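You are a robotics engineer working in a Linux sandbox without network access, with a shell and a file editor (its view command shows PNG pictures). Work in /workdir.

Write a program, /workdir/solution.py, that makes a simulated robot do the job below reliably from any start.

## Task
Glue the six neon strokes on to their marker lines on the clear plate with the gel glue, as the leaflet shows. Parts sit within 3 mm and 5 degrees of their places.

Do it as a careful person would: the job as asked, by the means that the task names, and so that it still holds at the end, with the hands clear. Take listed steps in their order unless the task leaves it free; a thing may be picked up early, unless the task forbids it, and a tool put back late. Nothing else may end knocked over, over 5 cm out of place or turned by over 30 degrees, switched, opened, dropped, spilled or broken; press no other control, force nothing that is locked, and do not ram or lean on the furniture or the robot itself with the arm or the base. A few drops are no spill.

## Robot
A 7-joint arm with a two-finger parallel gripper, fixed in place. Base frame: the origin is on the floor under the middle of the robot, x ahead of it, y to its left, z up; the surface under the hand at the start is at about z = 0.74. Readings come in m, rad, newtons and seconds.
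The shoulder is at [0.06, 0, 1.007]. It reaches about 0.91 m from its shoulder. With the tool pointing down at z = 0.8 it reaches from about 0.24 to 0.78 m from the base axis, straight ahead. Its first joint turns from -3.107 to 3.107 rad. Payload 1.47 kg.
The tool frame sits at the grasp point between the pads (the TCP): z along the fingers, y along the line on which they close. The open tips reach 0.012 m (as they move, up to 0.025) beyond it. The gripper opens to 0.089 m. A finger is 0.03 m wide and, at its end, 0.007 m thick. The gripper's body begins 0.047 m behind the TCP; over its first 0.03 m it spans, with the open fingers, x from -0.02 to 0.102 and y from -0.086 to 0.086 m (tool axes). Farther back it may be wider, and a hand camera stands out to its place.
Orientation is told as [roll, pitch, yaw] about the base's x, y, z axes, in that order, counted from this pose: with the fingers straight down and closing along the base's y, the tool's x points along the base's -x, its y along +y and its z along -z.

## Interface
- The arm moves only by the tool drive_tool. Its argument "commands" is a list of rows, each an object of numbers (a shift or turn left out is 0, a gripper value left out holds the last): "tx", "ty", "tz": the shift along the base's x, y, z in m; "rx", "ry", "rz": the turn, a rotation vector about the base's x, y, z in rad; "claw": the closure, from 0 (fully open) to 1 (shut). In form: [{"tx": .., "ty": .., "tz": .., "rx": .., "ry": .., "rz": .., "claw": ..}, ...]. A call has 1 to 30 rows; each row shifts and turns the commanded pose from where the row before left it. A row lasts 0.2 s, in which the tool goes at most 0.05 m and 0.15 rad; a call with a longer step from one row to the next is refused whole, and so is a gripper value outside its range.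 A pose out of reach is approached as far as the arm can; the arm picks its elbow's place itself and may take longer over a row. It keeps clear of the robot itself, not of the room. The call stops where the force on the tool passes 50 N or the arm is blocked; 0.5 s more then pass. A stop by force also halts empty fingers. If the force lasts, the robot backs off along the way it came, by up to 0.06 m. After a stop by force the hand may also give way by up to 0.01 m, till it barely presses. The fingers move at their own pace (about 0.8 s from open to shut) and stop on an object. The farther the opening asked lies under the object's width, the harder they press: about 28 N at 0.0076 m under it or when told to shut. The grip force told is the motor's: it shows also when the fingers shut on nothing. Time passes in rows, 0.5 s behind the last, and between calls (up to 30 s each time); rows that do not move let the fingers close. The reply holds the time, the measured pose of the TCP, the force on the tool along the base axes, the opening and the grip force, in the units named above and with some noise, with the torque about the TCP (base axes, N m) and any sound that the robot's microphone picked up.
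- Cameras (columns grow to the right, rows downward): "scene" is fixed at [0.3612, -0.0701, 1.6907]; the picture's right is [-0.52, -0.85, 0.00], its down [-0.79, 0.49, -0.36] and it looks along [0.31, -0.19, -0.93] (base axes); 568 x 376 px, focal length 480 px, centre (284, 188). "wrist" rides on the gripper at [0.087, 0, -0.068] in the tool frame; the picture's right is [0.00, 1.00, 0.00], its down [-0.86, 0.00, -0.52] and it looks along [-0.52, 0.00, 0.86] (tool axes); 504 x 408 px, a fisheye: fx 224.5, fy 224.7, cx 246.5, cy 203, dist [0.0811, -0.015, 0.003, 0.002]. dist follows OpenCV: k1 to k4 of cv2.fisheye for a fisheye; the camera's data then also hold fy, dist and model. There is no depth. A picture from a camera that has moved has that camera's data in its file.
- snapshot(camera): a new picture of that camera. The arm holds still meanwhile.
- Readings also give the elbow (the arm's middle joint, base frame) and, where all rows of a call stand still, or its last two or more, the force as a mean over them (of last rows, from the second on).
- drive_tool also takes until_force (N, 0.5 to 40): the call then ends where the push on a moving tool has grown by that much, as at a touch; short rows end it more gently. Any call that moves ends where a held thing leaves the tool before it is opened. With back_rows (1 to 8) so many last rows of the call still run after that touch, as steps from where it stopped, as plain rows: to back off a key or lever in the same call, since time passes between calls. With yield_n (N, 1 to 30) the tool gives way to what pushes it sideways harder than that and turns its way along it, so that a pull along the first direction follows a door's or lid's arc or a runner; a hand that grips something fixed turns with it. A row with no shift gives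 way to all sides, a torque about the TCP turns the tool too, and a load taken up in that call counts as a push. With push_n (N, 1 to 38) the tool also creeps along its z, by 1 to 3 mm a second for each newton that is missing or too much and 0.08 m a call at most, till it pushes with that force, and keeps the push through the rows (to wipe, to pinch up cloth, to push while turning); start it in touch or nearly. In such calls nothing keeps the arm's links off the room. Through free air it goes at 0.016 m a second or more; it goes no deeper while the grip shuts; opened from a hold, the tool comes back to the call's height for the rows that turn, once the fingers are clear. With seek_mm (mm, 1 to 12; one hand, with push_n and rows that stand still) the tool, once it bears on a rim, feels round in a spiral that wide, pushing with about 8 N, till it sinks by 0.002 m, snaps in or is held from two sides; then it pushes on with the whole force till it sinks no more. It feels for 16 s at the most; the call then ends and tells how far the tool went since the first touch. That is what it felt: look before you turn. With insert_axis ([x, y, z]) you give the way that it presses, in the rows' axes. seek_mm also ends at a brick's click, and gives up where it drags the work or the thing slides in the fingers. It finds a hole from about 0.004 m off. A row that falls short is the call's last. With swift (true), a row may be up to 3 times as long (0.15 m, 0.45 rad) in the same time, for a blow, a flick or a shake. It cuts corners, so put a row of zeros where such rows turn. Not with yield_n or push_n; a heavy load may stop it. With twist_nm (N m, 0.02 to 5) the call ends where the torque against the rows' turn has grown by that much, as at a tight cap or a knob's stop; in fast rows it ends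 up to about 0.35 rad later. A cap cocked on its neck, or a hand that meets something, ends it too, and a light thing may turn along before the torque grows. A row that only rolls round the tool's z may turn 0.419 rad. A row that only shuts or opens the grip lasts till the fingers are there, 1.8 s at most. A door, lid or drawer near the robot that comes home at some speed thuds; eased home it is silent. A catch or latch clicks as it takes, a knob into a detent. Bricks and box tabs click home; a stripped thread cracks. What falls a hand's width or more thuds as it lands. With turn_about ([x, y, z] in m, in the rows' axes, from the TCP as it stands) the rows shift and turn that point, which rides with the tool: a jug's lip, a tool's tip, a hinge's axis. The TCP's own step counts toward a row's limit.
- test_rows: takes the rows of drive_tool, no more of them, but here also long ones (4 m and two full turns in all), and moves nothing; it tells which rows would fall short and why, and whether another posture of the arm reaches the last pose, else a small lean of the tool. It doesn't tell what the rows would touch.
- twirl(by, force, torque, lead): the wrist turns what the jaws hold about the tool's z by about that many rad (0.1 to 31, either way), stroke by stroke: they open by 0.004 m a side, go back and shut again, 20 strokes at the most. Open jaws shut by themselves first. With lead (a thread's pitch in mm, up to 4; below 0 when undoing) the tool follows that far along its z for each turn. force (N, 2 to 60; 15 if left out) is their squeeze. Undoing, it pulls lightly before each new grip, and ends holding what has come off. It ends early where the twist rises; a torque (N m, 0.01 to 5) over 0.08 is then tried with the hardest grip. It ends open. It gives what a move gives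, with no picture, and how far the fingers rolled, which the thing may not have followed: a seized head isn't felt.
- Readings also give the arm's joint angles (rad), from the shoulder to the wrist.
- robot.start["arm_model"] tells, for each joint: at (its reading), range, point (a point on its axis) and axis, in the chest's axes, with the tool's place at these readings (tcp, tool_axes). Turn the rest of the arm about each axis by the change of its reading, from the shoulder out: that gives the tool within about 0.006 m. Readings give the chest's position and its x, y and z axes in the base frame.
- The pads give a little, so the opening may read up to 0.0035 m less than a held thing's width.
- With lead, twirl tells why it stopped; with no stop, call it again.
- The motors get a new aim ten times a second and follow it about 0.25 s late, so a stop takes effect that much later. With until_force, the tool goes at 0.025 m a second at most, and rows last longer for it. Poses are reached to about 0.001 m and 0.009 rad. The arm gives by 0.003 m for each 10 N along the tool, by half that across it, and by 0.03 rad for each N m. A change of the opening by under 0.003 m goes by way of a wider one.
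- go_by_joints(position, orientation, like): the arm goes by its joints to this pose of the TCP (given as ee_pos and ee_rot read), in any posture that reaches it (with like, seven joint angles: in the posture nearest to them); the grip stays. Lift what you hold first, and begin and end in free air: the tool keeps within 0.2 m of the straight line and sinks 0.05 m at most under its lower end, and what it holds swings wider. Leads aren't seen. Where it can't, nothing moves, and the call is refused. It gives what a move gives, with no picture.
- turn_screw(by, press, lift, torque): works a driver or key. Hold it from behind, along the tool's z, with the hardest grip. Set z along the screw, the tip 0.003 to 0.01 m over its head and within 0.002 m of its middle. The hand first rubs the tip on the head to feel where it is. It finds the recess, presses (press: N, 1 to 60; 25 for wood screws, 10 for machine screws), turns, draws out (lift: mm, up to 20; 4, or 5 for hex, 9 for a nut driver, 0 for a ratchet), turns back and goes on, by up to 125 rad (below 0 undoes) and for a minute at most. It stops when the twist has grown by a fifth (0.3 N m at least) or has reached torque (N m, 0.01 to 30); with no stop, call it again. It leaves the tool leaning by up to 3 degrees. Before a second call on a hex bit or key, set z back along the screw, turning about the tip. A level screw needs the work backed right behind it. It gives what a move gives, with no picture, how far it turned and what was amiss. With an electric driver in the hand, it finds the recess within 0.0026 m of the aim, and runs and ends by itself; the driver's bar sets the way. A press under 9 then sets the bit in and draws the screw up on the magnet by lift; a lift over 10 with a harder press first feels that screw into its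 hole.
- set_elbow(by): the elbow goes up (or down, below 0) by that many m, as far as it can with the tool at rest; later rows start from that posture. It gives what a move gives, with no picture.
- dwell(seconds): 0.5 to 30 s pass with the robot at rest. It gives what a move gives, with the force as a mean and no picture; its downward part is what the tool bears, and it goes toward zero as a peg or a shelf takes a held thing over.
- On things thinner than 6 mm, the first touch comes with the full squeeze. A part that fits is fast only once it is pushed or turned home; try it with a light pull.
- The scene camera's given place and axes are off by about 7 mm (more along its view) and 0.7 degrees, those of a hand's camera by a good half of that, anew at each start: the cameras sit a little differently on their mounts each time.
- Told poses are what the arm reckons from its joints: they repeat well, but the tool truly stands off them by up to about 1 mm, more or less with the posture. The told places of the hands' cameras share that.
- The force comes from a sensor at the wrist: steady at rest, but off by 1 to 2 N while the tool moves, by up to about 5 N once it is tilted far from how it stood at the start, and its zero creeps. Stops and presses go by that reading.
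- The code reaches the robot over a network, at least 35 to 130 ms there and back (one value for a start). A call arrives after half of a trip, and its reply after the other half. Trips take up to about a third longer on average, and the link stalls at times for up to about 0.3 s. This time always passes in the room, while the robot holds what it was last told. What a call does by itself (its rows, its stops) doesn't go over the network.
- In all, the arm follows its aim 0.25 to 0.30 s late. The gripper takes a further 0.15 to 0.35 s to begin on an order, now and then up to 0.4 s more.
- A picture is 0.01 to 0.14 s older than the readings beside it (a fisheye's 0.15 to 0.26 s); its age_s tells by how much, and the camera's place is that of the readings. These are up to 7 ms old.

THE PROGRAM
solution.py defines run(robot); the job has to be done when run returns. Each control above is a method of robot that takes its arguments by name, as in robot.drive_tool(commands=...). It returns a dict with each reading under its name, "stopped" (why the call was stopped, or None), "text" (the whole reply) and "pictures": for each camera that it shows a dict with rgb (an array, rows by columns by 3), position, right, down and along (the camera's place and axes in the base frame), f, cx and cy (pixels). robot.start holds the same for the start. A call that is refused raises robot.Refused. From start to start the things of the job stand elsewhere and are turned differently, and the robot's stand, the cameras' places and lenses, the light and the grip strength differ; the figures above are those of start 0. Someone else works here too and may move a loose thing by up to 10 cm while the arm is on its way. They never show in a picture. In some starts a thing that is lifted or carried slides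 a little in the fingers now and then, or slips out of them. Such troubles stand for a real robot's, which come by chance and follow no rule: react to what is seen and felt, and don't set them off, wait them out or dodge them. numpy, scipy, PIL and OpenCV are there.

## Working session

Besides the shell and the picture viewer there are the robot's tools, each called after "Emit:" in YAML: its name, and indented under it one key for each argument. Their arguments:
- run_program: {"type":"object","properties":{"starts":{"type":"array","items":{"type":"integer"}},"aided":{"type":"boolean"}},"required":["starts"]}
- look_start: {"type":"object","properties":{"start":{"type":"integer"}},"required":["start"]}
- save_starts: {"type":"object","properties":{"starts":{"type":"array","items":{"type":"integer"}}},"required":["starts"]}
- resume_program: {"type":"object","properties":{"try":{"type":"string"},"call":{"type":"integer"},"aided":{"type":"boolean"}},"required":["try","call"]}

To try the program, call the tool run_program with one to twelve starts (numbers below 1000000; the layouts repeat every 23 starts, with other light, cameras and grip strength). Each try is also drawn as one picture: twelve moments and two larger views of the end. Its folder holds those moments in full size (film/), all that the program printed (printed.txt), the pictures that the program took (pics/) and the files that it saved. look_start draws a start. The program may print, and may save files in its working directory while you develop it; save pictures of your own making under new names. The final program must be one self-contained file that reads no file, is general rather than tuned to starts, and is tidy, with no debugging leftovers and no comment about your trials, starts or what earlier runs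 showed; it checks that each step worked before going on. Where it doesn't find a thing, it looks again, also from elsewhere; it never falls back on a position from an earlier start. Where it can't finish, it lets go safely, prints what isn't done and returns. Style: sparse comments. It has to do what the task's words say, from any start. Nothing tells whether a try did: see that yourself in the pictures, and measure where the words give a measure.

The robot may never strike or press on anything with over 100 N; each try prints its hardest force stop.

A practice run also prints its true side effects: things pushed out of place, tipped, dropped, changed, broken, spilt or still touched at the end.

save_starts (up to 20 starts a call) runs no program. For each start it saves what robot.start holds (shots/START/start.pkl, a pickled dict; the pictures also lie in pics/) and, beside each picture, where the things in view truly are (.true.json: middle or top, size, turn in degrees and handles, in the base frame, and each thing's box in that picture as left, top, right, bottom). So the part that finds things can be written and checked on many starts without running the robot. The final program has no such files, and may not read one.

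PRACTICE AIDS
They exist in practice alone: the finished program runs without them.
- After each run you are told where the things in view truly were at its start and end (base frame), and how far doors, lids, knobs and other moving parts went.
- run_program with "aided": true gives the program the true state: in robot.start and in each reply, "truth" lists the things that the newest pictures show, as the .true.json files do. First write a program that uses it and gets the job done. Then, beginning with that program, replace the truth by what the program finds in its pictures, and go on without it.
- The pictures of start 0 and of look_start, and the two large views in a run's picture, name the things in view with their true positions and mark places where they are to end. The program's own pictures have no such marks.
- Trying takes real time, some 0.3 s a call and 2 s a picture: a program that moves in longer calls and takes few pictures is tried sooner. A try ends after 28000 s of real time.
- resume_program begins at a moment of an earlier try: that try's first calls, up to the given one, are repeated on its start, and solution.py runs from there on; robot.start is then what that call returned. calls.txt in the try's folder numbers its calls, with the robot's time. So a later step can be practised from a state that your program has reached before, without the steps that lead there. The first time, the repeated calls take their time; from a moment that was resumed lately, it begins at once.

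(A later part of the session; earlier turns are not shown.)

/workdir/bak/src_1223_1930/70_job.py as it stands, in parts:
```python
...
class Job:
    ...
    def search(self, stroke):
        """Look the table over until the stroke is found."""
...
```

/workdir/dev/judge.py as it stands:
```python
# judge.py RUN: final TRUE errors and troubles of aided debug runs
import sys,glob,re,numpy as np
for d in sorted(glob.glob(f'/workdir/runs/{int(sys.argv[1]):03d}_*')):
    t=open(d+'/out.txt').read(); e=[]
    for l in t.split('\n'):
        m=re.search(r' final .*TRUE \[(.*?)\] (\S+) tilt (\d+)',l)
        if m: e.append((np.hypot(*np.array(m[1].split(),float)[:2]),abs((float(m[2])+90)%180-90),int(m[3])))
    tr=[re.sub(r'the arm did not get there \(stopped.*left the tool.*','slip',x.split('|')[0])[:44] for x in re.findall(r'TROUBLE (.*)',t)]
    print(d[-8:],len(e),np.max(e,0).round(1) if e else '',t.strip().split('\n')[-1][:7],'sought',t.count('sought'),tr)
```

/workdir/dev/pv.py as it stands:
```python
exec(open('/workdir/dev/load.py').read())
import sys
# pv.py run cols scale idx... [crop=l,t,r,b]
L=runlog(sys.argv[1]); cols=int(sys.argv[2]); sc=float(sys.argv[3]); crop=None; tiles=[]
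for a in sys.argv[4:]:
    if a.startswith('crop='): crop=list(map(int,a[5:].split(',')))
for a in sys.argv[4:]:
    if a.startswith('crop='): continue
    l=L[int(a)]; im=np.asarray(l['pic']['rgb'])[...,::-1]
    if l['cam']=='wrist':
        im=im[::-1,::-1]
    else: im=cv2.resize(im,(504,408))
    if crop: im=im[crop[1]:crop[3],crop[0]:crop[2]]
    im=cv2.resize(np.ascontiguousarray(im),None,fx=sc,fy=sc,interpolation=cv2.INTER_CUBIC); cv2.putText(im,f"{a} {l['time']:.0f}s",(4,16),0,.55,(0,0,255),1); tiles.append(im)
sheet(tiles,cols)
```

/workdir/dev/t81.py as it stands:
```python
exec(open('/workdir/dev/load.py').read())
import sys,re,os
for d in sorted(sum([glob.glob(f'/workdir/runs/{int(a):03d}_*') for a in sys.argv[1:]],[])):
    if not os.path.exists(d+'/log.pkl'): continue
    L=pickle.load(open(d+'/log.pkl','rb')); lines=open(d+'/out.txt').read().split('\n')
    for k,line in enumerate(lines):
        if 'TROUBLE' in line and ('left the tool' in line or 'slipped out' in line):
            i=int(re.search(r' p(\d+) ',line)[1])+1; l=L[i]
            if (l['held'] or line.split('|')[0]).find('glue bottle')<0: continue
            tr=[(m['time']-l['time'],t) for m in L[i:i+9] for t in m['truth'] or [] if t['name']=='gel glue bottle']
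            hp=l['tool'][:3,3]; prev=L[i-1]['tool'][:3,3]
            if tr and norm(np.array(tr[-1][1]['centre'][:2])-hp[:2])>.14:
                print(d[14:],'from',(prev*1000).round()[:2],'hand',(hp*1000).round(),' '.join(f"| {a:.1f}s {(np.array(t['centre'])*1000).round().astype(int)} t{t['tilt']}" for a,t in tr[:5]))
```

Emit:
run_program:
  starts: [182,183,184,185,186,187,188,189,190,191,192,168]
  aided: true

```text
start 182: the program ran to its end; ended at 670 s after 423 calls; force stops 0; side effects: none; picture: runs/056_start182/film.png
truly, at the start (base frame, m): blue neon vee middle [0.579, 0.237, 0.748], turned -96.0 degrees; long blue neon stroke middle [0.45, 0.166, 0.748], turned 26.0 degrees; short green neon stroke middle [0.432, 0.041, 0.748], turned 39.0 degrees; long green neon stroke middle [0.569, -0.314, 0.748], turned -55.0 degrees; orange neon curl middle [0.782, 0.261, 0.748], turned 119.0 degrees; pink neon hook middle [0.476, -0.317, 0.748], turned 6.0 degrees; new module middle [0.52, 0.425, 0.749], turned -84.0 degrees; scrap tray middle [0.645, 0.385, 0.752], turned -90.0 degrees; marked clear plate middle [0.57, -0.03, 0.745], turned -90.0 degrees
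truly, at the end (base frame, m): blue neon vee middle [0.568, -0.029, 0.756], turned -90.0 degrees; long blue neon stroke middle [0.611, -0.029, 0.755], turned -90.0 degrees; short green neon stroke middle [0.515, -0.03, 0.755], turned 90.0 degrees; long green neon stroke middle [0.486, -0.029, 0.755], turned -90.0 degrees; orange neon curl middle [0.63, 0.028, 0.756], turned -89.0 degrees; pink neon hook middle [0.638, -0.067, 0.756], turned -89.0 degrees; marked clear plate middle [0.57, -0.029, 0.745], turned -90.0 degrees; gel glue bottle middle [0.685, -0.224, 0.8], turned -89.0 degrees; cocktail sign leaflet middle [0.841, -0.087, 0.873], turned -90.0 degrees

start 183: the program ran to its end; ended at 659 s after 409 calls; force stops 0; side effects: none; picture: runs/056_start183/film.png
truly, at the start (base frame, m): blue neon vee middle [0.579, 0.155, 0.748], turned 165.0 degrees; long blue neon stroke middle [0.413, 0.058, 0.748], turned -26.0 degrees; short green neon stroke middle [0.516, -0.355, 0.748], turned 13.0 degrees; long green neon stroke middle [0.417, -0.296, 0.748], turned -159.0 degrees; orange neon curl middle [0.592, 0.05, 0.748], turned -37.0 degrees; pink neon hook middle [0.595, -0.357, 0.748], turned -111.0 degrees; gel glue bottle middle [0.685, -0.325, 0.8], turned -90.0 degrees; marked clear plate middle [0.57, -0.13, 0.745], turned -90.0 degrees
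truly, at the end (base frame, m): blue neon vee middle [0.569, -0.13, 0.755], turned -90.0 degrees; long blue neon stroke middle [0.611, -0.13, 0.755], turned -90.0 degrees; short green neon stroke middle [0.515, -0.131, 0.755], turned 90.0 degrees; long green neon stroke middle [0.487, -0.13, 0.755], turned -90.0 degrees; orange neon curl middle [0.631, -0.073, 0.755], turned -90.0 degrees; pink neon hook middle [0.639, -0.168, 0.755], turned -89.0 degrees; marked clear plate middle [0.571, -0.13, 0.745], turned -90.0 degrees; gel glue bottle middle [0.686, -0.326, 0.8], turned -91.0 degrees; cocktail sign leaflet middle [0.838, -0.045, 0.873], turned -97.0 degrees

start 184: the program ran to its end; ended at 673 s after 432 calls; force stops 0; side effects: none; picture: runs/056_start184/film.png
truly, at the start (base frame, m): blue neon vee middle [0.751, -0.003, 0.748], turned -22.0 degrees; long blue neon stroke middle [0.555, -0.016, 0.748], turned 54.0 degrees; short green neon stroke middle [0.632, -0.115, 0.748], turned 154.0 degrees; long green neon stroke middle [0.518, -0.435, 0.748], turned 108.0 degrees; orange neon curl middle [0.709, -0.112, 0.748], turned -132.0 degrees; pink neon hook middle [0.55, -0.613, 0.748], turned 150.0 degrees; new module middle [0.57, 0.175, 0.749], turned -84.0 degrees; scrap tray middle [0.695, 0.135, 0.752], turned -90.0 degrees; arrow sign board middle [0.62, 0.365, 0.763], turned -90.0 degrees
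truly, at the end (base frame, m): blue neon vee middle [0.618, -0.28, 0.756], turned -90.0 degrees; long blue neon stroke middle [0.66, -0.279, 0.755], turned 90.0 degrees; short green neon stroke middle [0.565, -0.279, 0.755], turned 90.0 degrees; long green neon stroke middle [0.537, -0.28, 0.756], turned 90.0 degrees; orange neon curl middle [0.68, -0.221, 0.755], turned -90.0 degrees; pink neon hook middle [0.688, -0.317, 0.755], turned -90.0 degrees; marked clear plate middle [0.62, -0.279, 0.745], turned -90.0 degrees; gel glue bottle middle [0.735, -0.476, 0.8], turned -90.0 degrees

start 185: the program ran to its end; ended at 659 s after 421 calls; force stops 0; side effects: none; picture: runs/056_start185/film.png
truly, at the start (base frame, m): blue neon vee middle [0.734, 0.098, 0.748], turned 23.0 degrees; long blue neon stroke middle [0.884, -0.039, 0.748], turned -104.0 degrees; short green neon stroke middle [0.557, -0.001, 0.748], turned 132.0 degrees; long green neon stroke middle [0.54, -0.266, 0.748], turned 64.0 degrees; orange neon curl middle [0.706, 0.216, 0.748], turned -75.0 degrees; pink neon hook middle [0.707, -0.295, 0.748], turned -122.0 degrees; new module middle [0.67, 0.325, 0.749], turned -84.0 degrees; scrap tray middle [0.795, 0.285, 0.752], turned -90.0 degrees; arrow sign board middle [0.72, 0.515, 0.763], turned -90.0 degrees
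truly, at the end (base frame, m): blue neon vee middle [0.719, -0.13, 0.756], turned -90.0 degrees; long blue neon stroke middle [0.761, -0.128, 0.755], turned -90.0 degrees; short green neon stroke middle [0.666, -0.129, 0.755], turned 90.0 degrees; long green neon stroke middle [0.637, -0.129, 0.755], turned 90.0 degrees; orange neon curl middle [0.78, -0.071, 0.755], turned -90.0 degrees; pink neon hook middle [0.789, -0.167, 0.755], turned -91.0 degrees; marked clear plate middle [0.721, -0.129, 0.745], turned -90.0 degrees; gel glue bottle middle [0.836, -0.325, 0.8], turned -89.0 degrees

start 186: the program ran to its end; ended at 1235 s after 848 calls; force stops 0; side effects: none; picture: runs/056_start186/film.png
truly, at the start (base frame, m): blue neon vee middle [0.683, 0.091, 0.748], turned 148.0 degrees; long blue neon stroke middle [0.464, 0.025, 0.748], turned -80.0 degrees; short green neon stroke middle [0.465, -0.401, 0.748], turned -41.0 degrees; long green neon stroke middle [0.713, -0.223, 0.748], turned 76.0 degrees; orange neon curl middle [0.705, -0.02, 0.748], turned 92.0 degrees; pink neon hook middle [0.608, -0.427, 0.748], turned 27.0 degrees; marked clear plate middle [0.57, -0.18, 0.745], turned -90.0 degrees
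truly, at the end (base frame, m): blue neon vee middle [0.568, -0.18, 0.755], turned -90.0 degrees; long blue neon stroke middle [0.611, -0.181, 0.755], turned -90.0 degrees; short green neon stroke middle [0.515, -0.18, 0.755], turned 90.0 degrees; long green neon stroke middle [0.487, -0.181, 0.755], turned 90.0 degrees; orange neon curl middle [0.631, -0.122, 0.755], turned -89.0 degrees; pink neon hook middle [0.639, -0.218, 0.755], turned -90.0 degrees; marked clear plate middle [0.571, -0.18, 0.745], turned -90.0 degrees; gel glue bottle middle [0.685, -0.375, 0.8], turned -59.0 degrees; cocktail sign leaflet middle [0.86, -0.204, 0.873], turned -88.0 degrees
the glue bottle slipped out of the fingers; trying again
the arm did not get there (stopped in row 12: the held thing left the tool; the commanded pose is now the measured one); trying again
the arm did not get there (stopped in row 9: the held thing left the tool; the commanded pose is now the measured one); trying again
the arm did not get there (stopped in row 10: the held thing left the tool; the commanded pose is now the measured one); trying again
the arm did not get there (stopped in row 8: the held thing left the tool; the commanded pose is now the measured one); trying again

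start 187: the program ran to its end; ended at 669 s after 429 calls; force stops 0; side effects: none; picture: runs/056_start187/film.png
truly, at the start (base frame, m): blue neon vee middle [0.534, 0.034, 0.748], turned -55.0 degrees; long blue neon stroke middle [0.374, -0.029, 0.748], turned 79.0 degrees; short green neon stroke middle [0.544, -0.068, 0.748], turned -152.0 degrees; long green neon stroke middle [0.633, -0.464, 0.748], turned -75.0 degrees; orange neon curl middle [0.684, 0.013, 0.748], turned -63.0 degrees; pink neon hook middle [0.553, -0.497, 0.748], turned -34.0 degrees; new module middle [0.52, 0.225, 0.749], turned -84.0 degrees; scrap tray middle [0.645, 0.185, 0.752], turned -90.0 degrees; arrow sign board middle [0.57, 0.415, 0.763], turned -90.0 degrees
truly, at the end (base frame, m): blue neon vee middle [0.567, -0.23, 0.756], turned -90.0 degrees; long blue neon stroke middle [0.611, -0.23, 0.755], turned 89.0 degrees; short green neon stroke middle [0.516, -0.23, 0.755], turned -90.0 degrees; long green neon stroke middle [0.487, -0.23, 0.755], turned -90.0 degrees; orange neon curl middle [0.629, -0.172, 0.755], turned -91.0 degrees; pink neon hook middle [0.638, -0.268, 0.755], turned -90.0 degrees; marked clear plate middle [0.57, -0.23, 0.745], turned -90.0 degrees; gel glue bottle middle [0.686, -0.426, 0.8], turned -96.0 degrees; cocktail sign leaflet middle [0.839, -0.258, 0.873], turned -88.0 degrees

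start 188: the program ran to its end; ended at 640 s after 407 calls; force stops 0; side effects: none; picture: runs/056_start188/film.png
truly, at the start (base frame, m): blue neon vee middle [0.64, 0.157, 0.748], turned -96.0 degrees; long blue neon stroke middle [0.408, 0.112, 0.748], turned -98.0 degrees; short green neon stroke middle [0.431, -0.224, 0.748], turned 68.0 degrees; long green neon stroke middle [0.405, -0.057, 0.748], turned 64.0 degrees; orange neon curl middle [0.723, 0.171, 0.748], turned -25.0 degrees; pink neon hook middle [0.736, -0.055, 0.748], turned 91.0 degrees; marked clear plate middle [0.57, -0.08, 0.745], turned -90.0 degrees; gel glue bottle middle [0.685, -0.275, 0.8], turned -90.0 degrees
truly, at the end (base frame, m): blue neon vee middle [0.569, -0.08, 0.755], turned -90.0 degrees; long blue neon stroke middle [0.611, -0.08, 0.755], turned -90.0 degrees; short green neon stroke middle [0.514, -0.08, 0.756], turned 90.0 degrees; long green neon stroke middle [0.487, -0.079, 0.755], turned 90.0 degrees; orange neon curl middle [0.629, -0.021, 0.755], turned -90.0 degrees; pink neon hook middle [0.64, -0.119, 0.756], turned -90.0 degrees; marked clear plate middle [0.57, -0.079, 0.745], turned -90.0 degrees; gel glue bottle middle [0.685, -0.275, 0.8], turned -88.0 degrees; cocktail sign leaflet middle [0.869, -0.08, 0.873], turned -90.0 degrees

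start 189: the program ran to its end; ended at 639 s after 407 calls; force stops 0; side effects: none; picture: runs/056_start189/film.png
truly, at the start (base frame, m): blue neon vee middle [0.626, 0.016, 0.748], turned 84.0 degrees; long blue neon stroke middle [0.37, -0.082, 0.748], turned -3.0 degrees; short green neon stroke middle [0.425, -0.178, 0.748], turned -116.0 degrees; long green neon stroke middle [0.708, -0.503, 0.748], turned -8.0 degrees; orange neon curl middle [0.701, 0.046, 0.748], turned -98.0 degrees; pink neon hook middle [0.416, -0.393, 0.748], turned 85.0 degrees; marked clear plate middle [0.62, -0.18, 0.745], turned -90.0 degrees; gel glue bottle middle [0.735, -0.375, 0.8], turned -90.0 degrees
truly, at the end (base frame, m): blue neon vee middle [0.618, -0.18, 0.755], turned -90.0 degrees; long blue neon stroke middle [0.66, -0.18, 0.756], turned -90.0 degrees; short green neon stroke middle [0.566, -0.18, 0.755], turned -90.0 degrees; long green neon stroke middle [0.538, -0.181, 0.755], turned 90.0 degrees; orange neon curl middle [0.681, -0.122, 0.755], turned -90.0 degrees; pink neon hook middle [0.689, -0.217, 0.755], turned -90.0 degrees; marked clear plate middle [0.62, -0.18, 0.745], turned -90.0 degrees; gel glue bottle middle [0.735, -0.375, 0.8], turned -91.0 degrees

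start 190: the program ran to its end; ended at 689 s after 433 calls; force stops 0; side effects: none; picture: runs/056_start190/film.png
truly, at the start (base frame, m): blue neon vee middle [0.601, 0.115, 0.748], turned 159.0 degrees; long blue neon stroke middle [0.341, 0.055, 0.748], turned 152.0 degrees; short green neon stroke middle [0.405, -0.174, 0.748], turned 122.0 degrees; long green neon stroke middle [0.69, -0.403, 0.748], turned -24.0 degrees; orange neon curl middle [0.404, 0.194, 0.748], turned -62.0 degrees; pink neon hook middle [0.421, -0.258, 0.748], turned -96.0 degrees; new module middle [0.52, 0.375, 0.749], turned -84.0 degrees; scrap tray middle [0.645, 0.335, 0.752], turned -90.0 degrees; marked clear plate middle [0.57, -0.08, 0.745], turned -90.0 degrees; arrow sign board middle [0.57, 0.565, 0.763], turned -90.0 degrees
truly, at the end (base frame, m): blue neon vee middle [0.568, -0.08, 0.755], turned -90.0 degrees; long blue neon stroke middle [0.61, -0.08, 0.756], turned 90.0 degrees; short green neon stroke middle [0.514, -0.08, 0.755], turned 90.0 degrees; long green neon stroke middle [0.487, -0.079, 0.755], turned -90.0 degrees; orange neon curl middle [0.63, -0.021, 0.755], turned -90.0 degrees; pink neon hook middle [0.639, -0.117, 0.756], turned -90.0 degrees; marked clear plate middle [0.57, -0.08, 0.745], turned -90.0 degrees; gel glue bottle middle [0.685, -0.275, 0.8], turned -88.0 degrees; cocktail sign leaflet middle [0.843, -0.07, 0.873], turned -96.0 degrees

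start 191: the program ran to its end; ended at 686 s after 439 calls; force stops 0; side effects: none; picture: runs/056_start191/film.png
truly, at the start (base frame, m): blue neon vee middle [0.645, 0.041, 0.748], turned 128.0 degrees; long blue neon stroke middle [0.46, -0.025, 0.748], turned 33.0 degrees; short green neon stroke middle [0.576, -0.073, 0.748], turned -49.0 degrees; long green neon stroke middle [0.512, -0.513, 0.748], turned -102.0 degrees; orange neon curl middle [0.416, 0.061, 0.748], turned -95.0 degrees; pink neon hook middle [0.387, -0.198, 0.748], turned 9.0 degrees; marked clear plate middle [0.57, -0.23, 0.745], turned -90.0 degrees; new module middle [0.52, 0.225, 0.749], turned -84.0 degrees; scrap tray middle [0.645, 0.185, 0.752], turned -90.0 degrees; cocktail sign leaflet middle [0.844, -0.164, 0.873], turned -88.0 degrees
truly, at the end (base frame, m): blue neon vee middle [0.568, -0.23, 0.755], turned -90.0 degrees; long blue neon stroke middle [0.61, -0.23, 0.755], turned 90.0 degrees; short green neon stroke middle [0.515, -0.23, 0.755], turned -90.0 degrees; long green neon stroke middle [0.486, -0.229, 0.755], turned -90.0 degrees; orange neon curl middle [0.63, -0.172, 0.755], turned -91.0 degrees; pink neon hook middle [0.638, -0.266, 0.755], turned -90.0 degrees; marked clear plate middle [0.57, -0.23, 0.745], turned -90.0 degrees; gel glue bottle middle [0.685, -0.426, 0.8], turned -97.0 degrees; cocktail sign leaflet middle [0.844, -0.164, 0.873], turned -88.0 degrees
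the glue bottle slipped out of the fingers; trying again

start 192: the program ran to its end; ended at 1251 s after 801 calls; force stops 0; side effects: none; picture: runs/056_start192/film.png
truly, at the start (base frame, m): blue neon vee middle [0.623, 0.117, 0.748], turned 107.0 degrees; long blue neon stroke middle [0.507, 0.149, 0.748], turned 120.0 degrees; short green neon stroke middle [0.696, 0.02, 0.748], turned 118.0 degrees; long green neon stroke middle [0.61, -0.318, 0.748], turned 130.0 degrees; orange neon curl middle [0.775, 0.124, 0.748], turned 85.0 degrees; pink neon hook middle [0.526, -0.319, 0.748], turned -35.0 degrees; marked clear plate middle [0.62, -0.13, 0.745], turned -90.0 degrees; gel glue bottle middle [0.735, -0.325, 0.8], turned -90.0 degrees
truly, at the end (base frame, m): blue neon vee middle [0.619, -0.129, 0.755], turned -90.0 degrees; long blue neon stroke middle [0.661, -0.129, 0.755], turned 90.0 degrees; short green neon stroke middle [0.565, -0.13, 0.755], turned 90.0 degrees; long green neon stroke middle [0.537, -0.129, 0.755], turned 90.0 degrees; orange neon curl middle [0.679, -0.072, 0.756], turned -90.0 degrees; pink neon hook middle [0.688, -0.166, 0.755], turned -90.0 degrees; marked clear plate middle [0.62, -0.129, 0.745], turned -90.0 degrees; gel glue bottle middle [0.736, -0.325, 0.8], turned 110.0 degrees
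the blue vee has slid in the fingers; trying again
the glue bottle slipped out of the fingers; trying again
the fingers did not close on the long green stroke; trying again
the arm did not get there (stopped in row 2: the held thing left the tool; the commanded pose is now the measured one); trying again

start 168: the program ran to its end; ended at 724 s after 481 calls; force stops 0; side effects: none; picture: runs/056_start168/film.png
truly, at the start (base frame, m): blue neon vee middle [0.645, 0.041, 0.748], turned 128.0 degrees; long blue neon stroke middle [0.46, -0.025, 0.748], turned 33.0 degrees; short green neon stroke middle [0.576, -0.073, 0.748], turned -49.0 degrees; long green neon stroke middle [0.512, -0.513, 0.748], turned -102.0 degrees; orange neon curl middle [0.416, 0.061, 0.748], turned -95.0 degrees; pink neon hook middle [0.387, -0.198, 0.748], turned 9.0 degrees; marked clear plate middle [0.57, -0.23, 0.745], turned -90.0 degrees; gel glue bottle middle [0.685, -0.425, 0.8], turned -90.0 degrees
truly, at the end (base frame, m): blue neon vee middle [0.569, -0.23, 0.755], turned -90.0 degrees; long blue neon stroke middle [0.61, -0.229, 0.755], turned 90.0 degrees; short green neon stroke middle [0.516, -0.23, 0.755], turned -90.0 degrees; long green neon stroke middle [0.488, -0.23, 0.756], turned -90.0 degrees; orange neon curl middle [0.63, -0.173, 0.755], turned -90.0 degrees; pink neon hook middle [0.638, -0.267, 0.755], turned -90.0 degrees; marked clear plate middle [0.57, -0.23, 0.745], turned -90.0 degrees; gel glue bottle middle [0.686, -0.425, 0.8], turned 176.0 degrees; cocktail sign leaflet middle [0.844, -0.164, 0.873], turned -88.0 degrees
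the arm did not get there (stopped in row 8: the held thing left the tool; the commanded pose is now the measured one); trying again
```

```bash
cd /workdir; python3 dev/judge.py 56; python3 dev/t81.py 056 | cut -c1-220; grep -h "glue age" runs/056_*/out.txt | awk '{print $NF}' | sort -n | awk '{a[NR]=$1} END{print NR,a[1],a[int(NR/2)],a[int(NR*.9)],a[NR]}'; for r in 055 056; do grep -h " route " runs/${r}_*/out.txt | sed 's/.*route//' | awk '{print $1,$2}' | sort | uniq -c; done
```

```text
start168 6 [1.2 0.  2. ]  720.7  sought 0 ['slip']
start182 6 [1.2 1.  0. ]  667.4  sought 1 []
start183 6 [1.4 1.  1. ]  655.2  sought 0 []
start184 6 [1. 0. 0.]  668.8  sought 0 []
start185 6 [1. 1. 1.]  654.8  sought 0 []
start186 6 [1.4 1.  1. ] 1232.0  sought 0 ['the glue bottle slipped out of the fingers ', 'slip', 'slip', 'slip', 'slip']
start187 6 [1. 1. 0.]  665.8  sought 0 []
start188 6 [3.1 0.  1. ]  637.0  sought 0 []
start189 6 [1.6 0.  1. ]  634.9  sought 1 []
start190 6 [1.2 0.  0. ]  685.7  sought 0 []
start191 6 [1.6 1.  0. ]  682.0  sought 1 ['the glue bottle slipped out of the fingers ']
start192 6 [1.1 0.  1. ] 1246.7  sought 2 ['the blue vee has slid in the fingers ', 'the glue bottle slipped out of the fingers ', 'the fingers did not close on the long green ', 'slip']
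056_start168 from [ 685. -425.] hand [ 638. -308.  873.] | 0.0s [ 521 -442  753] t90 | 0.0s [ 513 -451  753] t90 | 5.0s [ 506 -458  753] t90 | 12.8s [ 506 -458  753] t90 | 16.1s [ 506 -458  753] t90
056_start186 from [ 607. -153.] hand [592. -59. 801.] | 0.0s [572  47 753] t90 | 0.0s [571  63 753] t90 | 14.2s [567 167 753] t90 | 16.3s [567 167 753] t90 | 18.9s [567 167 753] t90
73 28.1 38.6 44.2 47.7
    215 0 0
      7 0 0.05
      4 0 0.11
      1 0.012 0
      1 0.16 0.16
    242 0 0
      3 0 0.05
      3 0 0.11
      1 0.012 0
      1 0.04 0
      1 0.16 0.16
```

```bash
cd /workdir; grep -E "final|====|over |carry|took|down|off |plate|hold" runs/056_start188/out.txt | tail -32 | cut -c1-230
```

```text
 477.0 p60 hold glue bottle 0.94 [-0.  -0.1  0.5 -0.4  0.   0. ] 0.0256 old err [-0.5 -0.3 -0.2] tilt 0 new err [-0.4 -0.1  0.2] tilt 0
 486.2 p61 holder 0.91 [0.4 0.2] err [-0.2 -1.4  0.4] tilt 0
 490.1 p62 over orange curl 0.99 [ 0.2 -0.9  0.1] err [ 0.2 -1.7 -0.1] -0 tilt 0 cost 0.62
 496.1 p62 took [-0.2  0.6 -0.4  0.2 -0.1 -0.2] [0.0, -0.4, -0.1]
 501.4 p63 plate 20 [ 1.2 -1.3  0. ]
 501.4 p63 carry orange curl 0 0.0496 err [-2.3 -0.7 -0.4] 1 tilt 0
 508.5 p63 down [-0.  -0.6 -0.3 -0.2  0.1  0.6] [-0.6, -0.3, 1.8] 3.7
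 510.1 p64 plate 15 [ 0.6  0.4 -0. ]
 510.1 p64 off TRUE [-0.4  0.   0. ] 0.0 tilt 0
 534.3 p64 ==== pink hook
 539.4 p65 over pink hook 0.77 [-0.4  1.1  0. ] err [-0.8 -1.4 -0.1] -1 tilt 0 cost 0.0
 543.1 p66 holder 0.96 [-0.1  1.3] err [-0.2 -1.4  0.4] tilt 0
 549.2 p67 hold glue bottle 0.94 [-0.  -0.   0.5 -0.3  0.   0. ] 0.0256 old err [ 0.3 -0.3  0.1] tilt 0 new err [ 0.4 -0.2  0.6] tilt 0
 553.8 p68 hold glue bottle 0.94 [-0.  -0.1  0.4 -0.4 -0.   0. ] 0.0256 old err [-0.1 -0.6 -0.2] tilt 0 new err [-0.1 -0.4  0.2] tilt 0
 553.8 p68 plate 17 [-1.5  1.3 -0. ]
 563.3 p69 hold glue bottle 0.94 [-0.  -0.3  0.5 -0.5 -0.   0. ] 0.0256 old err [-0.  -0.7  0.1] tilt 0 new err [ 0.1 -0.6  0.5] tilt 0
 566.5 p70 hold glue bottle 0.93 [ 0.  -0.5  0.5 -0.6 -0.   0. ] 0.0256 old err [-0.1 -1.1  0.1] tilt 0 new err [-0.1 -1.1  0.6] tilt 0
 568.5 p71 hold glue bottle 0.93 [-0.  -0.   0.5 -0.3  0.   0. ] 0.0256 old err [ 0.1 -0.6 -0.3] tilt 0 new err [ 0.2 -0.5  0.2] tilt 0
 578.2 p72 holder 0.92 [ 0.1 -0.4] err [-0.2 -0.4  0.4] tilt 0
 582.0 p73 over pink hook 0.79 [-0.9 -1.4  0.3] err [ 0.5 -2.3 -0.1] -0 tilt 0 cost 0.0
 586.6 p73 took [ 0.6 -0.8 -0.2  0.1 -0.1 -0.1] [-0.5, -0.5, 0.6]
 595.1 p74 plate 2 [-0.3 -0.4  0. ]
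 595.1 p74 carry pink hook 0 0.008 err [-0.9  1.   0.2] 0 tilt 0
 602.2 p74 down [0.3 0.8 1.1 0.3 0.1 0.3] [-0.6, -0.3, 1.3] 4.4
 603.7 p75 plate 1 [ 1.5  0.1 -0. ]
 603.7 p75 off TRUE [ 1.  -2.4  1. ] 0.0 tilt 0
 637.0 p78 final blue vee 0.83 [0.1 0.3] TRUE [ 1. -1.  0.] 0.0 tilt 0
 637.0 p78 final long blue stroke 0.97 [0.9 0.1] TRUE [ 1. -1.  0.] 0.0 tilt 0
 637.0 p78 final short green stroke 0.7 [0.87 0.51] TRUE [-1. -1.  1.] 180.0 tilt 1
 637.0 p78 final long green stroke 0.91 [1.15 0.31] TRUE [0. 0. 0.] 180.0 tilt 0
 637.0 p78 final orange curl 0.79 [0.75 0.  ] TRUE [-0.4  0.   0. ] 0.0 tilt 0
 637.0 p78 final pink hook 0.84 [2.5  0.35] TRUE [ 2.  -2.4  1. ] 0.0 tilt 0
```

```bash
cd /workdir; cat > dev/t82.py <<'P'
import sys,glob,re,numpy as np,collections
E=collections.defaultdict(list); M=collections.defaultdict(list)
for d in sorted(sum([glob.glob(f'/workdir/runs/{int(a):03d}_*') for a in sys.argv[1:]],[])):
    L=open(d+'/out.txt').read().split('\n')
    for k,l in enumerate(L):
        m=re.search(r' final (.*?) (\d\.\d+) .*TRUE \[(.*?)\] (\S+) tilt (\d+)',l)
        if m: E[m[1]].append(np.array(m[3].split(),float)[:2])
        m=re.search(r' carry (.*?) \d',l)
        if m:
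            p=[x for x in L[max(k-3,0):k] if ' plate ' in x]
            if p: M[m[1]].append(int(re.search(r'plate (\d+)',p[-1])[1]))
for n,e in E.items():
    e=np.array(e); r=np.hypot(*e.T)
    print(f'{n:20s}',len(e),'mean',e.mean(0).round(2),'sd',e.std(0).round(2),'top',np.sort(r)[-5:].round(1),'marks<8:',np.mean(np.array(M[n])<8).round(2),np.median(M[n]))
P
python3 dev/t82.py 41 42 45 49 53 54 55 56; sed -n 1,400p src/20_view.py | grep -n "def " ; grep -n "def " src/30_strokes.py src/35_things.py
```

```text
blue vee             91 mean [ 0.   -0.13] sd [0.71 0.68] top [1.4 1.4 1.4 2.  2. ] marks<8: 0.0 72.0
long blue stroke     91 mean [ 0.04 -0.15] sd [0.68 0.69] top [1.4 1.4 2.  2.  2.2] marks<8: 0.0 37.0
short green stroke   91 mean [-0.05 -0.2 ] sd [0.73 0.65] top [1.4 1.4 2.  2.  2.8] marks<8: 0.0 22.0
long green stroke    91 mean [-0.2  -0.05] sd [0.6  0.84] top [2.  2.2 2.2 2.2 3. ] marks<8: 0.26 10.0
orange curl          91 mean [ 0.42 -0.23] sd [0.87 0.61] top [2.6 2.6 2.6 2.6 3.7] marks<8: 0.0 23.0
pink hook            91 mean [0.13 0.25] sd [0.74 0.88] top [2.1 2.6 2.6 2.6 3.1] marks<8: 0.79 3.0
3:def told_place(picture):
11:    def __init__(self, picture, told, mount):
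20:    def camera(self):
24:    def table_light(self):
28:    def shade(self):
32:    def chroma(self):
39:    def sharpness(self):
48:    def plain(self):
52:    def _stretch(self, angle):
55:    def project(self, points):
63:    def local_rays(self, pixels):
72:    def rays(self, pixels):
75:    def on_level(self, pixels, z):
79:    def sample(self, image, pixels):
82:    def warp(self, image, points):
92:def area_grid(step, z):
97:def spot_plate(view):
106:    def match(yaw, image, corner):
123:def line_probes(stroke):
132:def dark_line_offset(profile, is_end):
152:def line_marks(view, plate, strokes):
169:def line_misfit(camera, plate, marks):
177:def slide_on_lines(view, plate, strokes):
189:def calibrate(views, plate, level_known):
195:        def unpack(x):
198:        def misfit(x):
211:def track_plate(view, plate, strokes, in_the_way):
219:    def place(x):
227:def dot_shows(view, plate, stroke, s):
src/30_strokes.py:7:def colour_mask(view, colour, closing):
src/30_strokes.py:14:def trace(view, contour):
src/30_strokes.py:29:def contours(mask):
src/30_strokes.py:37:    def __init__(self, view, mask, spots):
src/30_strokes.py:43:    def gaps(self, shape, T):
src/30_strokes.py:46:    def keep(self, chosen):
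src/30_strokes.py:49:    def agreement(self, shape, T):
src/30_strokes.py:59:def fit(shape, outlines, start, spread, pivot=np.eye(4)):
src/30_strokes.py:64:    def place(x):
src/30_strokes.py:69:    def misfit(x):
src/30_strokes.py:90:def sightings(shape, view, z):
src/30_strokes.py:104:def find(shape, views, z):
src/30_strokes.py:108:    def support(sighting):
src/30_strokes.py:115:def outline_near(shape, view, T, others):
src/30_strokes.py:129:def refit(shape, views, start, spread, others=(), pivot=np.eye(4)):
src/30_strokes.py:145:def mismatch(stroke, view, T, others):
src/30_strokes.py:152:    def gaps(shape, place):
src/30_strokes.py:165:def pinch_of(shape, in_hand):
src/35_things.py:7:def find_holder(views, z):
src/35_things.py:22:def colour_signs(views, colour):
src/35_things.py:29:def rough_poses(shape, views, room, near, radius):
src/35_things.py:36:    def drawn(yaw, width):
src/35_things.py:55:def rough_attitudes(shape, views, room, near):
src/35_things.py:59:    def votes(points):
src/35_things.py:72:def facing(fallen, views, T):
src/35_things.py:74:    def strip(P, view, image, x, y, z):
src/35_things.py:77:    def nozzle(P, view):
src/35_things.py:83:    def gloss(P, view):
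src/35_things.py:94:def gloss_on_top(stroke, view, T):
src/35_things.py:107:def right_way_up(stroke, views, room, T, benefit):
src/35_things.py:113:    def evidence(P):
src/35_things.py:125:def make_out(thing, views, room, near, radius):
src/35_things.py:130:    def guesses():
src/35_things.py:149:def past_the_hand(views):
src/35_things.py:156:def bare_table(views):
src/35_things.py:163:def find_leaflets(views, plate):
src/35_things.py:170:    def likeness(x):
```

```bash
cd /workdir; sed -n '/^def marks_/,$p' src/20_view.py | head -10; sed -n 75,230p src/20_view.py
```

```text
    def on_level(self, pixels, z):
        origin, d = self.camera[:3, 3], self.rays(pixels)
        return origin + d * ((z - origin[2]) / np.minimum(d[..., 2:], -0.02))

    def sample(self, image, pixels):
        return map_coordinates(image, [pixels[..., 1], pixels[..., 0]], order=1, mode="nearest")

    def warp(self, image, points):
        pixels = self.project(points).astype(np.float32)
        return cv2.remap(image, pixels[..., 0], pixels[..., 1], cv2.INTER_LINEAR)


# ---------------------------------------------------------------- the plate

AREA_LOW, AREA_HIGH = np.array([0.15, -0.8]), np.array([1.1, 0.8])


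def area_grid(step, z):
    x, y = (np.arange(AREA_LOW[k], AREA_HIGH[k], step) for k in (0, 1))
    return at_height(np.stack(np.meshgrid(x, y, indexing="ij"), axis=-1), z)


def spot_plate(view):
    """Match the marker drawing in a picture seen from above; gives (score, x, y, yaw)."""
    step, half = 2 * MM, 62
    grid = area_grid(step, TABLE_Z + PLATE_RISE)
    top = view.warp(view.rgb[..., 1].astype(np.float32), grid) + 4
    ground = cv2.morphologyEx(top, cv2.MORPH_CLOSE, np.ones((7, 7)))
    dark = cv2.GaussianBlur(np.clip(1 - top / ground - 0.1, 0, 0.5), (0, 0), 1.6)
    dark += np.random.default_rng(0).normal(0, 0.01, dark.shape).astype(np.float32)

    def match(yaw, image, corner):
        template = np.zeros((2 * half + 1,) * 2, np.float32)
        for s in STROKES:
            p = apply(flat_pose(0, 0, 0, yaw) @ s.home, at_height(s.line, 0))[:, 1::-1] / step + half
            cv2.polylines(template, [np.int32(p * 16)], False, 1.0, 2, shift=4)
        scores = cv2.matchTemplate(image, cv2.GaussianBlur(template, (0, 0), 1.6), cv2.TM_CCOEFF_NORMED)
        return scores.max(), corner + np.unravel_index(scores.argmax(), scores.shape), yaw

    _, cell, yaw = max((match(a, dark, np.zeros(2, int)) for a in np.radians(np.arange(0, 360, 6))),
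                       key=lambda m: m[0])
    corner = np.maximum(cell - 5, 0)
    patch = dark[corner[0]:cell[0] + 2 * half + 6, corner[1]:cell[1] + 2 * half + 6]
    score, cell, yaw = max((match(yaw + a, patch, corner) for a in np.radians(np.arange(-4, 5))),
                           key=lambda m: m[0])
    return (score, *(AREA_LOW + (cell + half) * step), yaw)


def line_probes(stroke):
    """Points on a marker line, the way to search from each, and which of them are its ends."""
    p, t = stroke.along(np.arange(4 * MM, stroke.length - 3 * MM, 4 * MM))
    ends, out = stroke.along(np.array([0, stroke.length]))
    return (np.vstack([p, ends]) + stroke.home[:2, 3],
            np.vstack([t[:, ::-1] * [1, -1], out * [[-1], [1]]]),
            np.arange(len(p) + 2) >= len(p))


def dark_line_offset(profile, is_end):
    """Index of a dark line's middle, or of its end, in a profile with 0.25 mm steps."""
    if is_end:
        dark, light = np.median(profile[:12]), profile[-20:-8]
        level = (dark + np.median(light)) / 2
        k = np.argmax(profile > level)
        if dark > 0.55 * np.median(light) or light.min() < 0.8 * np.median(light) or k < 8:
            return None
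        return k - (profile[k] - level) / (profile[k] - profile[k - 1])
    k = np.argmin(profile[10:-10]) + 10
    dim, bright = sorted((profile[:k].max(), profile[k:].max()))
    if profile[k] >= 0.55 * dim or dim < 0.7 * bright:
        return None
    level = (profile[k] + dim) / 2
    a, b = k - np.argmax(profile[k::-1] > level), k + np.argmax(profile[k:] > level)
    a = a + (profile[a] - level) / (profile[a] - profile[a + 1])
    b = b - (profile[b] - level) / (profile[b] - profile[b - 1])
    return (a + b) / 2 if 14 < b - a < 28 else None


def line_marks(view, plate, strokes):
    """Where the bare lines show in a picture: plate points, search ways and camera rays."""
    points, ways, is_end = (np.concatenate(a) for a in zip(*map(line_probes, strokes)))
    steps = np.arange(-32, 33) * 0.25 * MM
    pixels = view.project(apply(plate, at_height(points[:, None] + ways[:, None] * steps[:, None], 0)))
    profiles = view.sample(view.rgb[..., 1].astype(float), pixels)
    sharp = norm(pixels[:, -1] - pixels[:, 0]) > 8
    inside = np.all((pixels > 0) & (pixels < view.size - 1), axis=(1, 2))
    found, seen = [], []
    for i in np.flatnonzero(sharp & inside):
        k = dark_line_offset(profiles[i], is_end[i])
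        if k is not None:
            found.append(i)
            seen.append([np.interp(k, np.arange(len(steps)), pixels[i, :, c]) for c in (0, 1)])
    return points[found], ways[found], view.local_rays(np.reshape(seen, (-1, 2)))


def line_misfit(camera, plate, marks):
    points, ways, rays = marks
    T = inverse(plate) @ camera
    d = rays @ T[:3, :3].T
    hit = T[:2, 3] - d[:, :2] * T[2, 3] / d[:, 2:]
    return ((hit - points) * ways).sum(1) / MM


def slide_on_lines(view, plate, strokes):
    """The plate pose, shifted by up to 2 cm to where this picture shows its lines."""
    points, ways, is_end = (np.concatenate(a) for a in zip(*map(line_probes, strokes)))
    span = np.arange(-20, 21, 2) * MM
    shifts = np.stack(np.meshgrid(span, span), axis=-1).reshape(-1, 1, 2)
    left, middle, right = (
        np.log(view.sample(view.rgb[..., 1] + 8.0, view.project(apply(plate, at_height(
            points[~is_end] + side * ways[~is_end] + shifts, 0))))) for side in (-6 * MM, 0, 6 * MM))
    score = np.clip(np.minimum(left, right) - middle, 0, 1).sum(1)
    return plate @ pose(at_height(shifts[score.argmax(), 0], 0))


def calibrate(views, plate, level_known):
    """Fit the plate's pose and the wrist camera's mount to the lines in several pictures."""
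    mount, level = views[0].mount, plate[2, 3]
    for k in range(4):
        marks = [line_marks(v, plate if k else slide_on_lines(v, plate, STROKES), STROKES) for v in views]

        def unpack(x):
            return x[:6], plate @ flat_pose(*x[6:])

        def misfit(x):
            m, p = unpack(x)
            prior = np.r_[m / np.repeat([0.02, 0.04], 3), (p[2, 3] - level) / (0.02 * MM if level_known else 0.01)]
            return np.concatenate([line_misfit(v.told @ nudge(m), p, k) for v, k in zip(views, marks)] + [prior])

        fit = least_squares(misfit, np.r_[mount, np.zeros(4)], loss="soft_l1", f_scale=0.3, x_scale=MM)
        mount[:], plate = unpack(fit.x)
    good = int((np.abs(fit.fun) < 1.0).sum())
    if good < 40 * len(views) or good < 0.75 * len(fit.fun):
        raise Trouble("the marker lines do not show clearly")
    return plate


def track_plate(view, plate, strokes, in_the_way):
    """The plate's pose, trimmed by the lines of these strokes, and how many marks bear it out."""
    spread = np.array([1.5 * MM, 1.5 * MM, 0.004])
    marks = line_marks(view, plate, strokes)
    for shape, T in in_the_way:
        camera = inverse(T) @ view.camera
        marks = [m[shape.gaps(camera[:3, 3], marks[2] @ camera[:3, :3].T) > 2 * MM] for m in marks]

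    def place(x):
        return plate @ flat_pose(*(x * spread)[:2], 0, x[2] * spread[2])

    fit = least_squares(lambda x: np.r_[line_misfit(view.camera, place(x), marks), x / 2], np.zeros(3),
                        loss="soft_l1", f_scale=0.3)
    return place(fit.x), int((np.abs(fit.fun[:-3]) < 0.7).sum())


def dot_shows(view, plate, stroke, s):
    """Whether the line is covered by something pale at this place."""
    spots = stroke.along(s + np.arange(-3, 4) * MM)[0]
    return view.sample(view.shade, view.project(apply(plate @ stroke.home, at_height(spots, MM)))).max() > 0.55
```

```bash
cd /workdir; python3 dev/pv.py 056_start188 3 1.0 68 73 74 75 76 77
```

```text
(no output)
```

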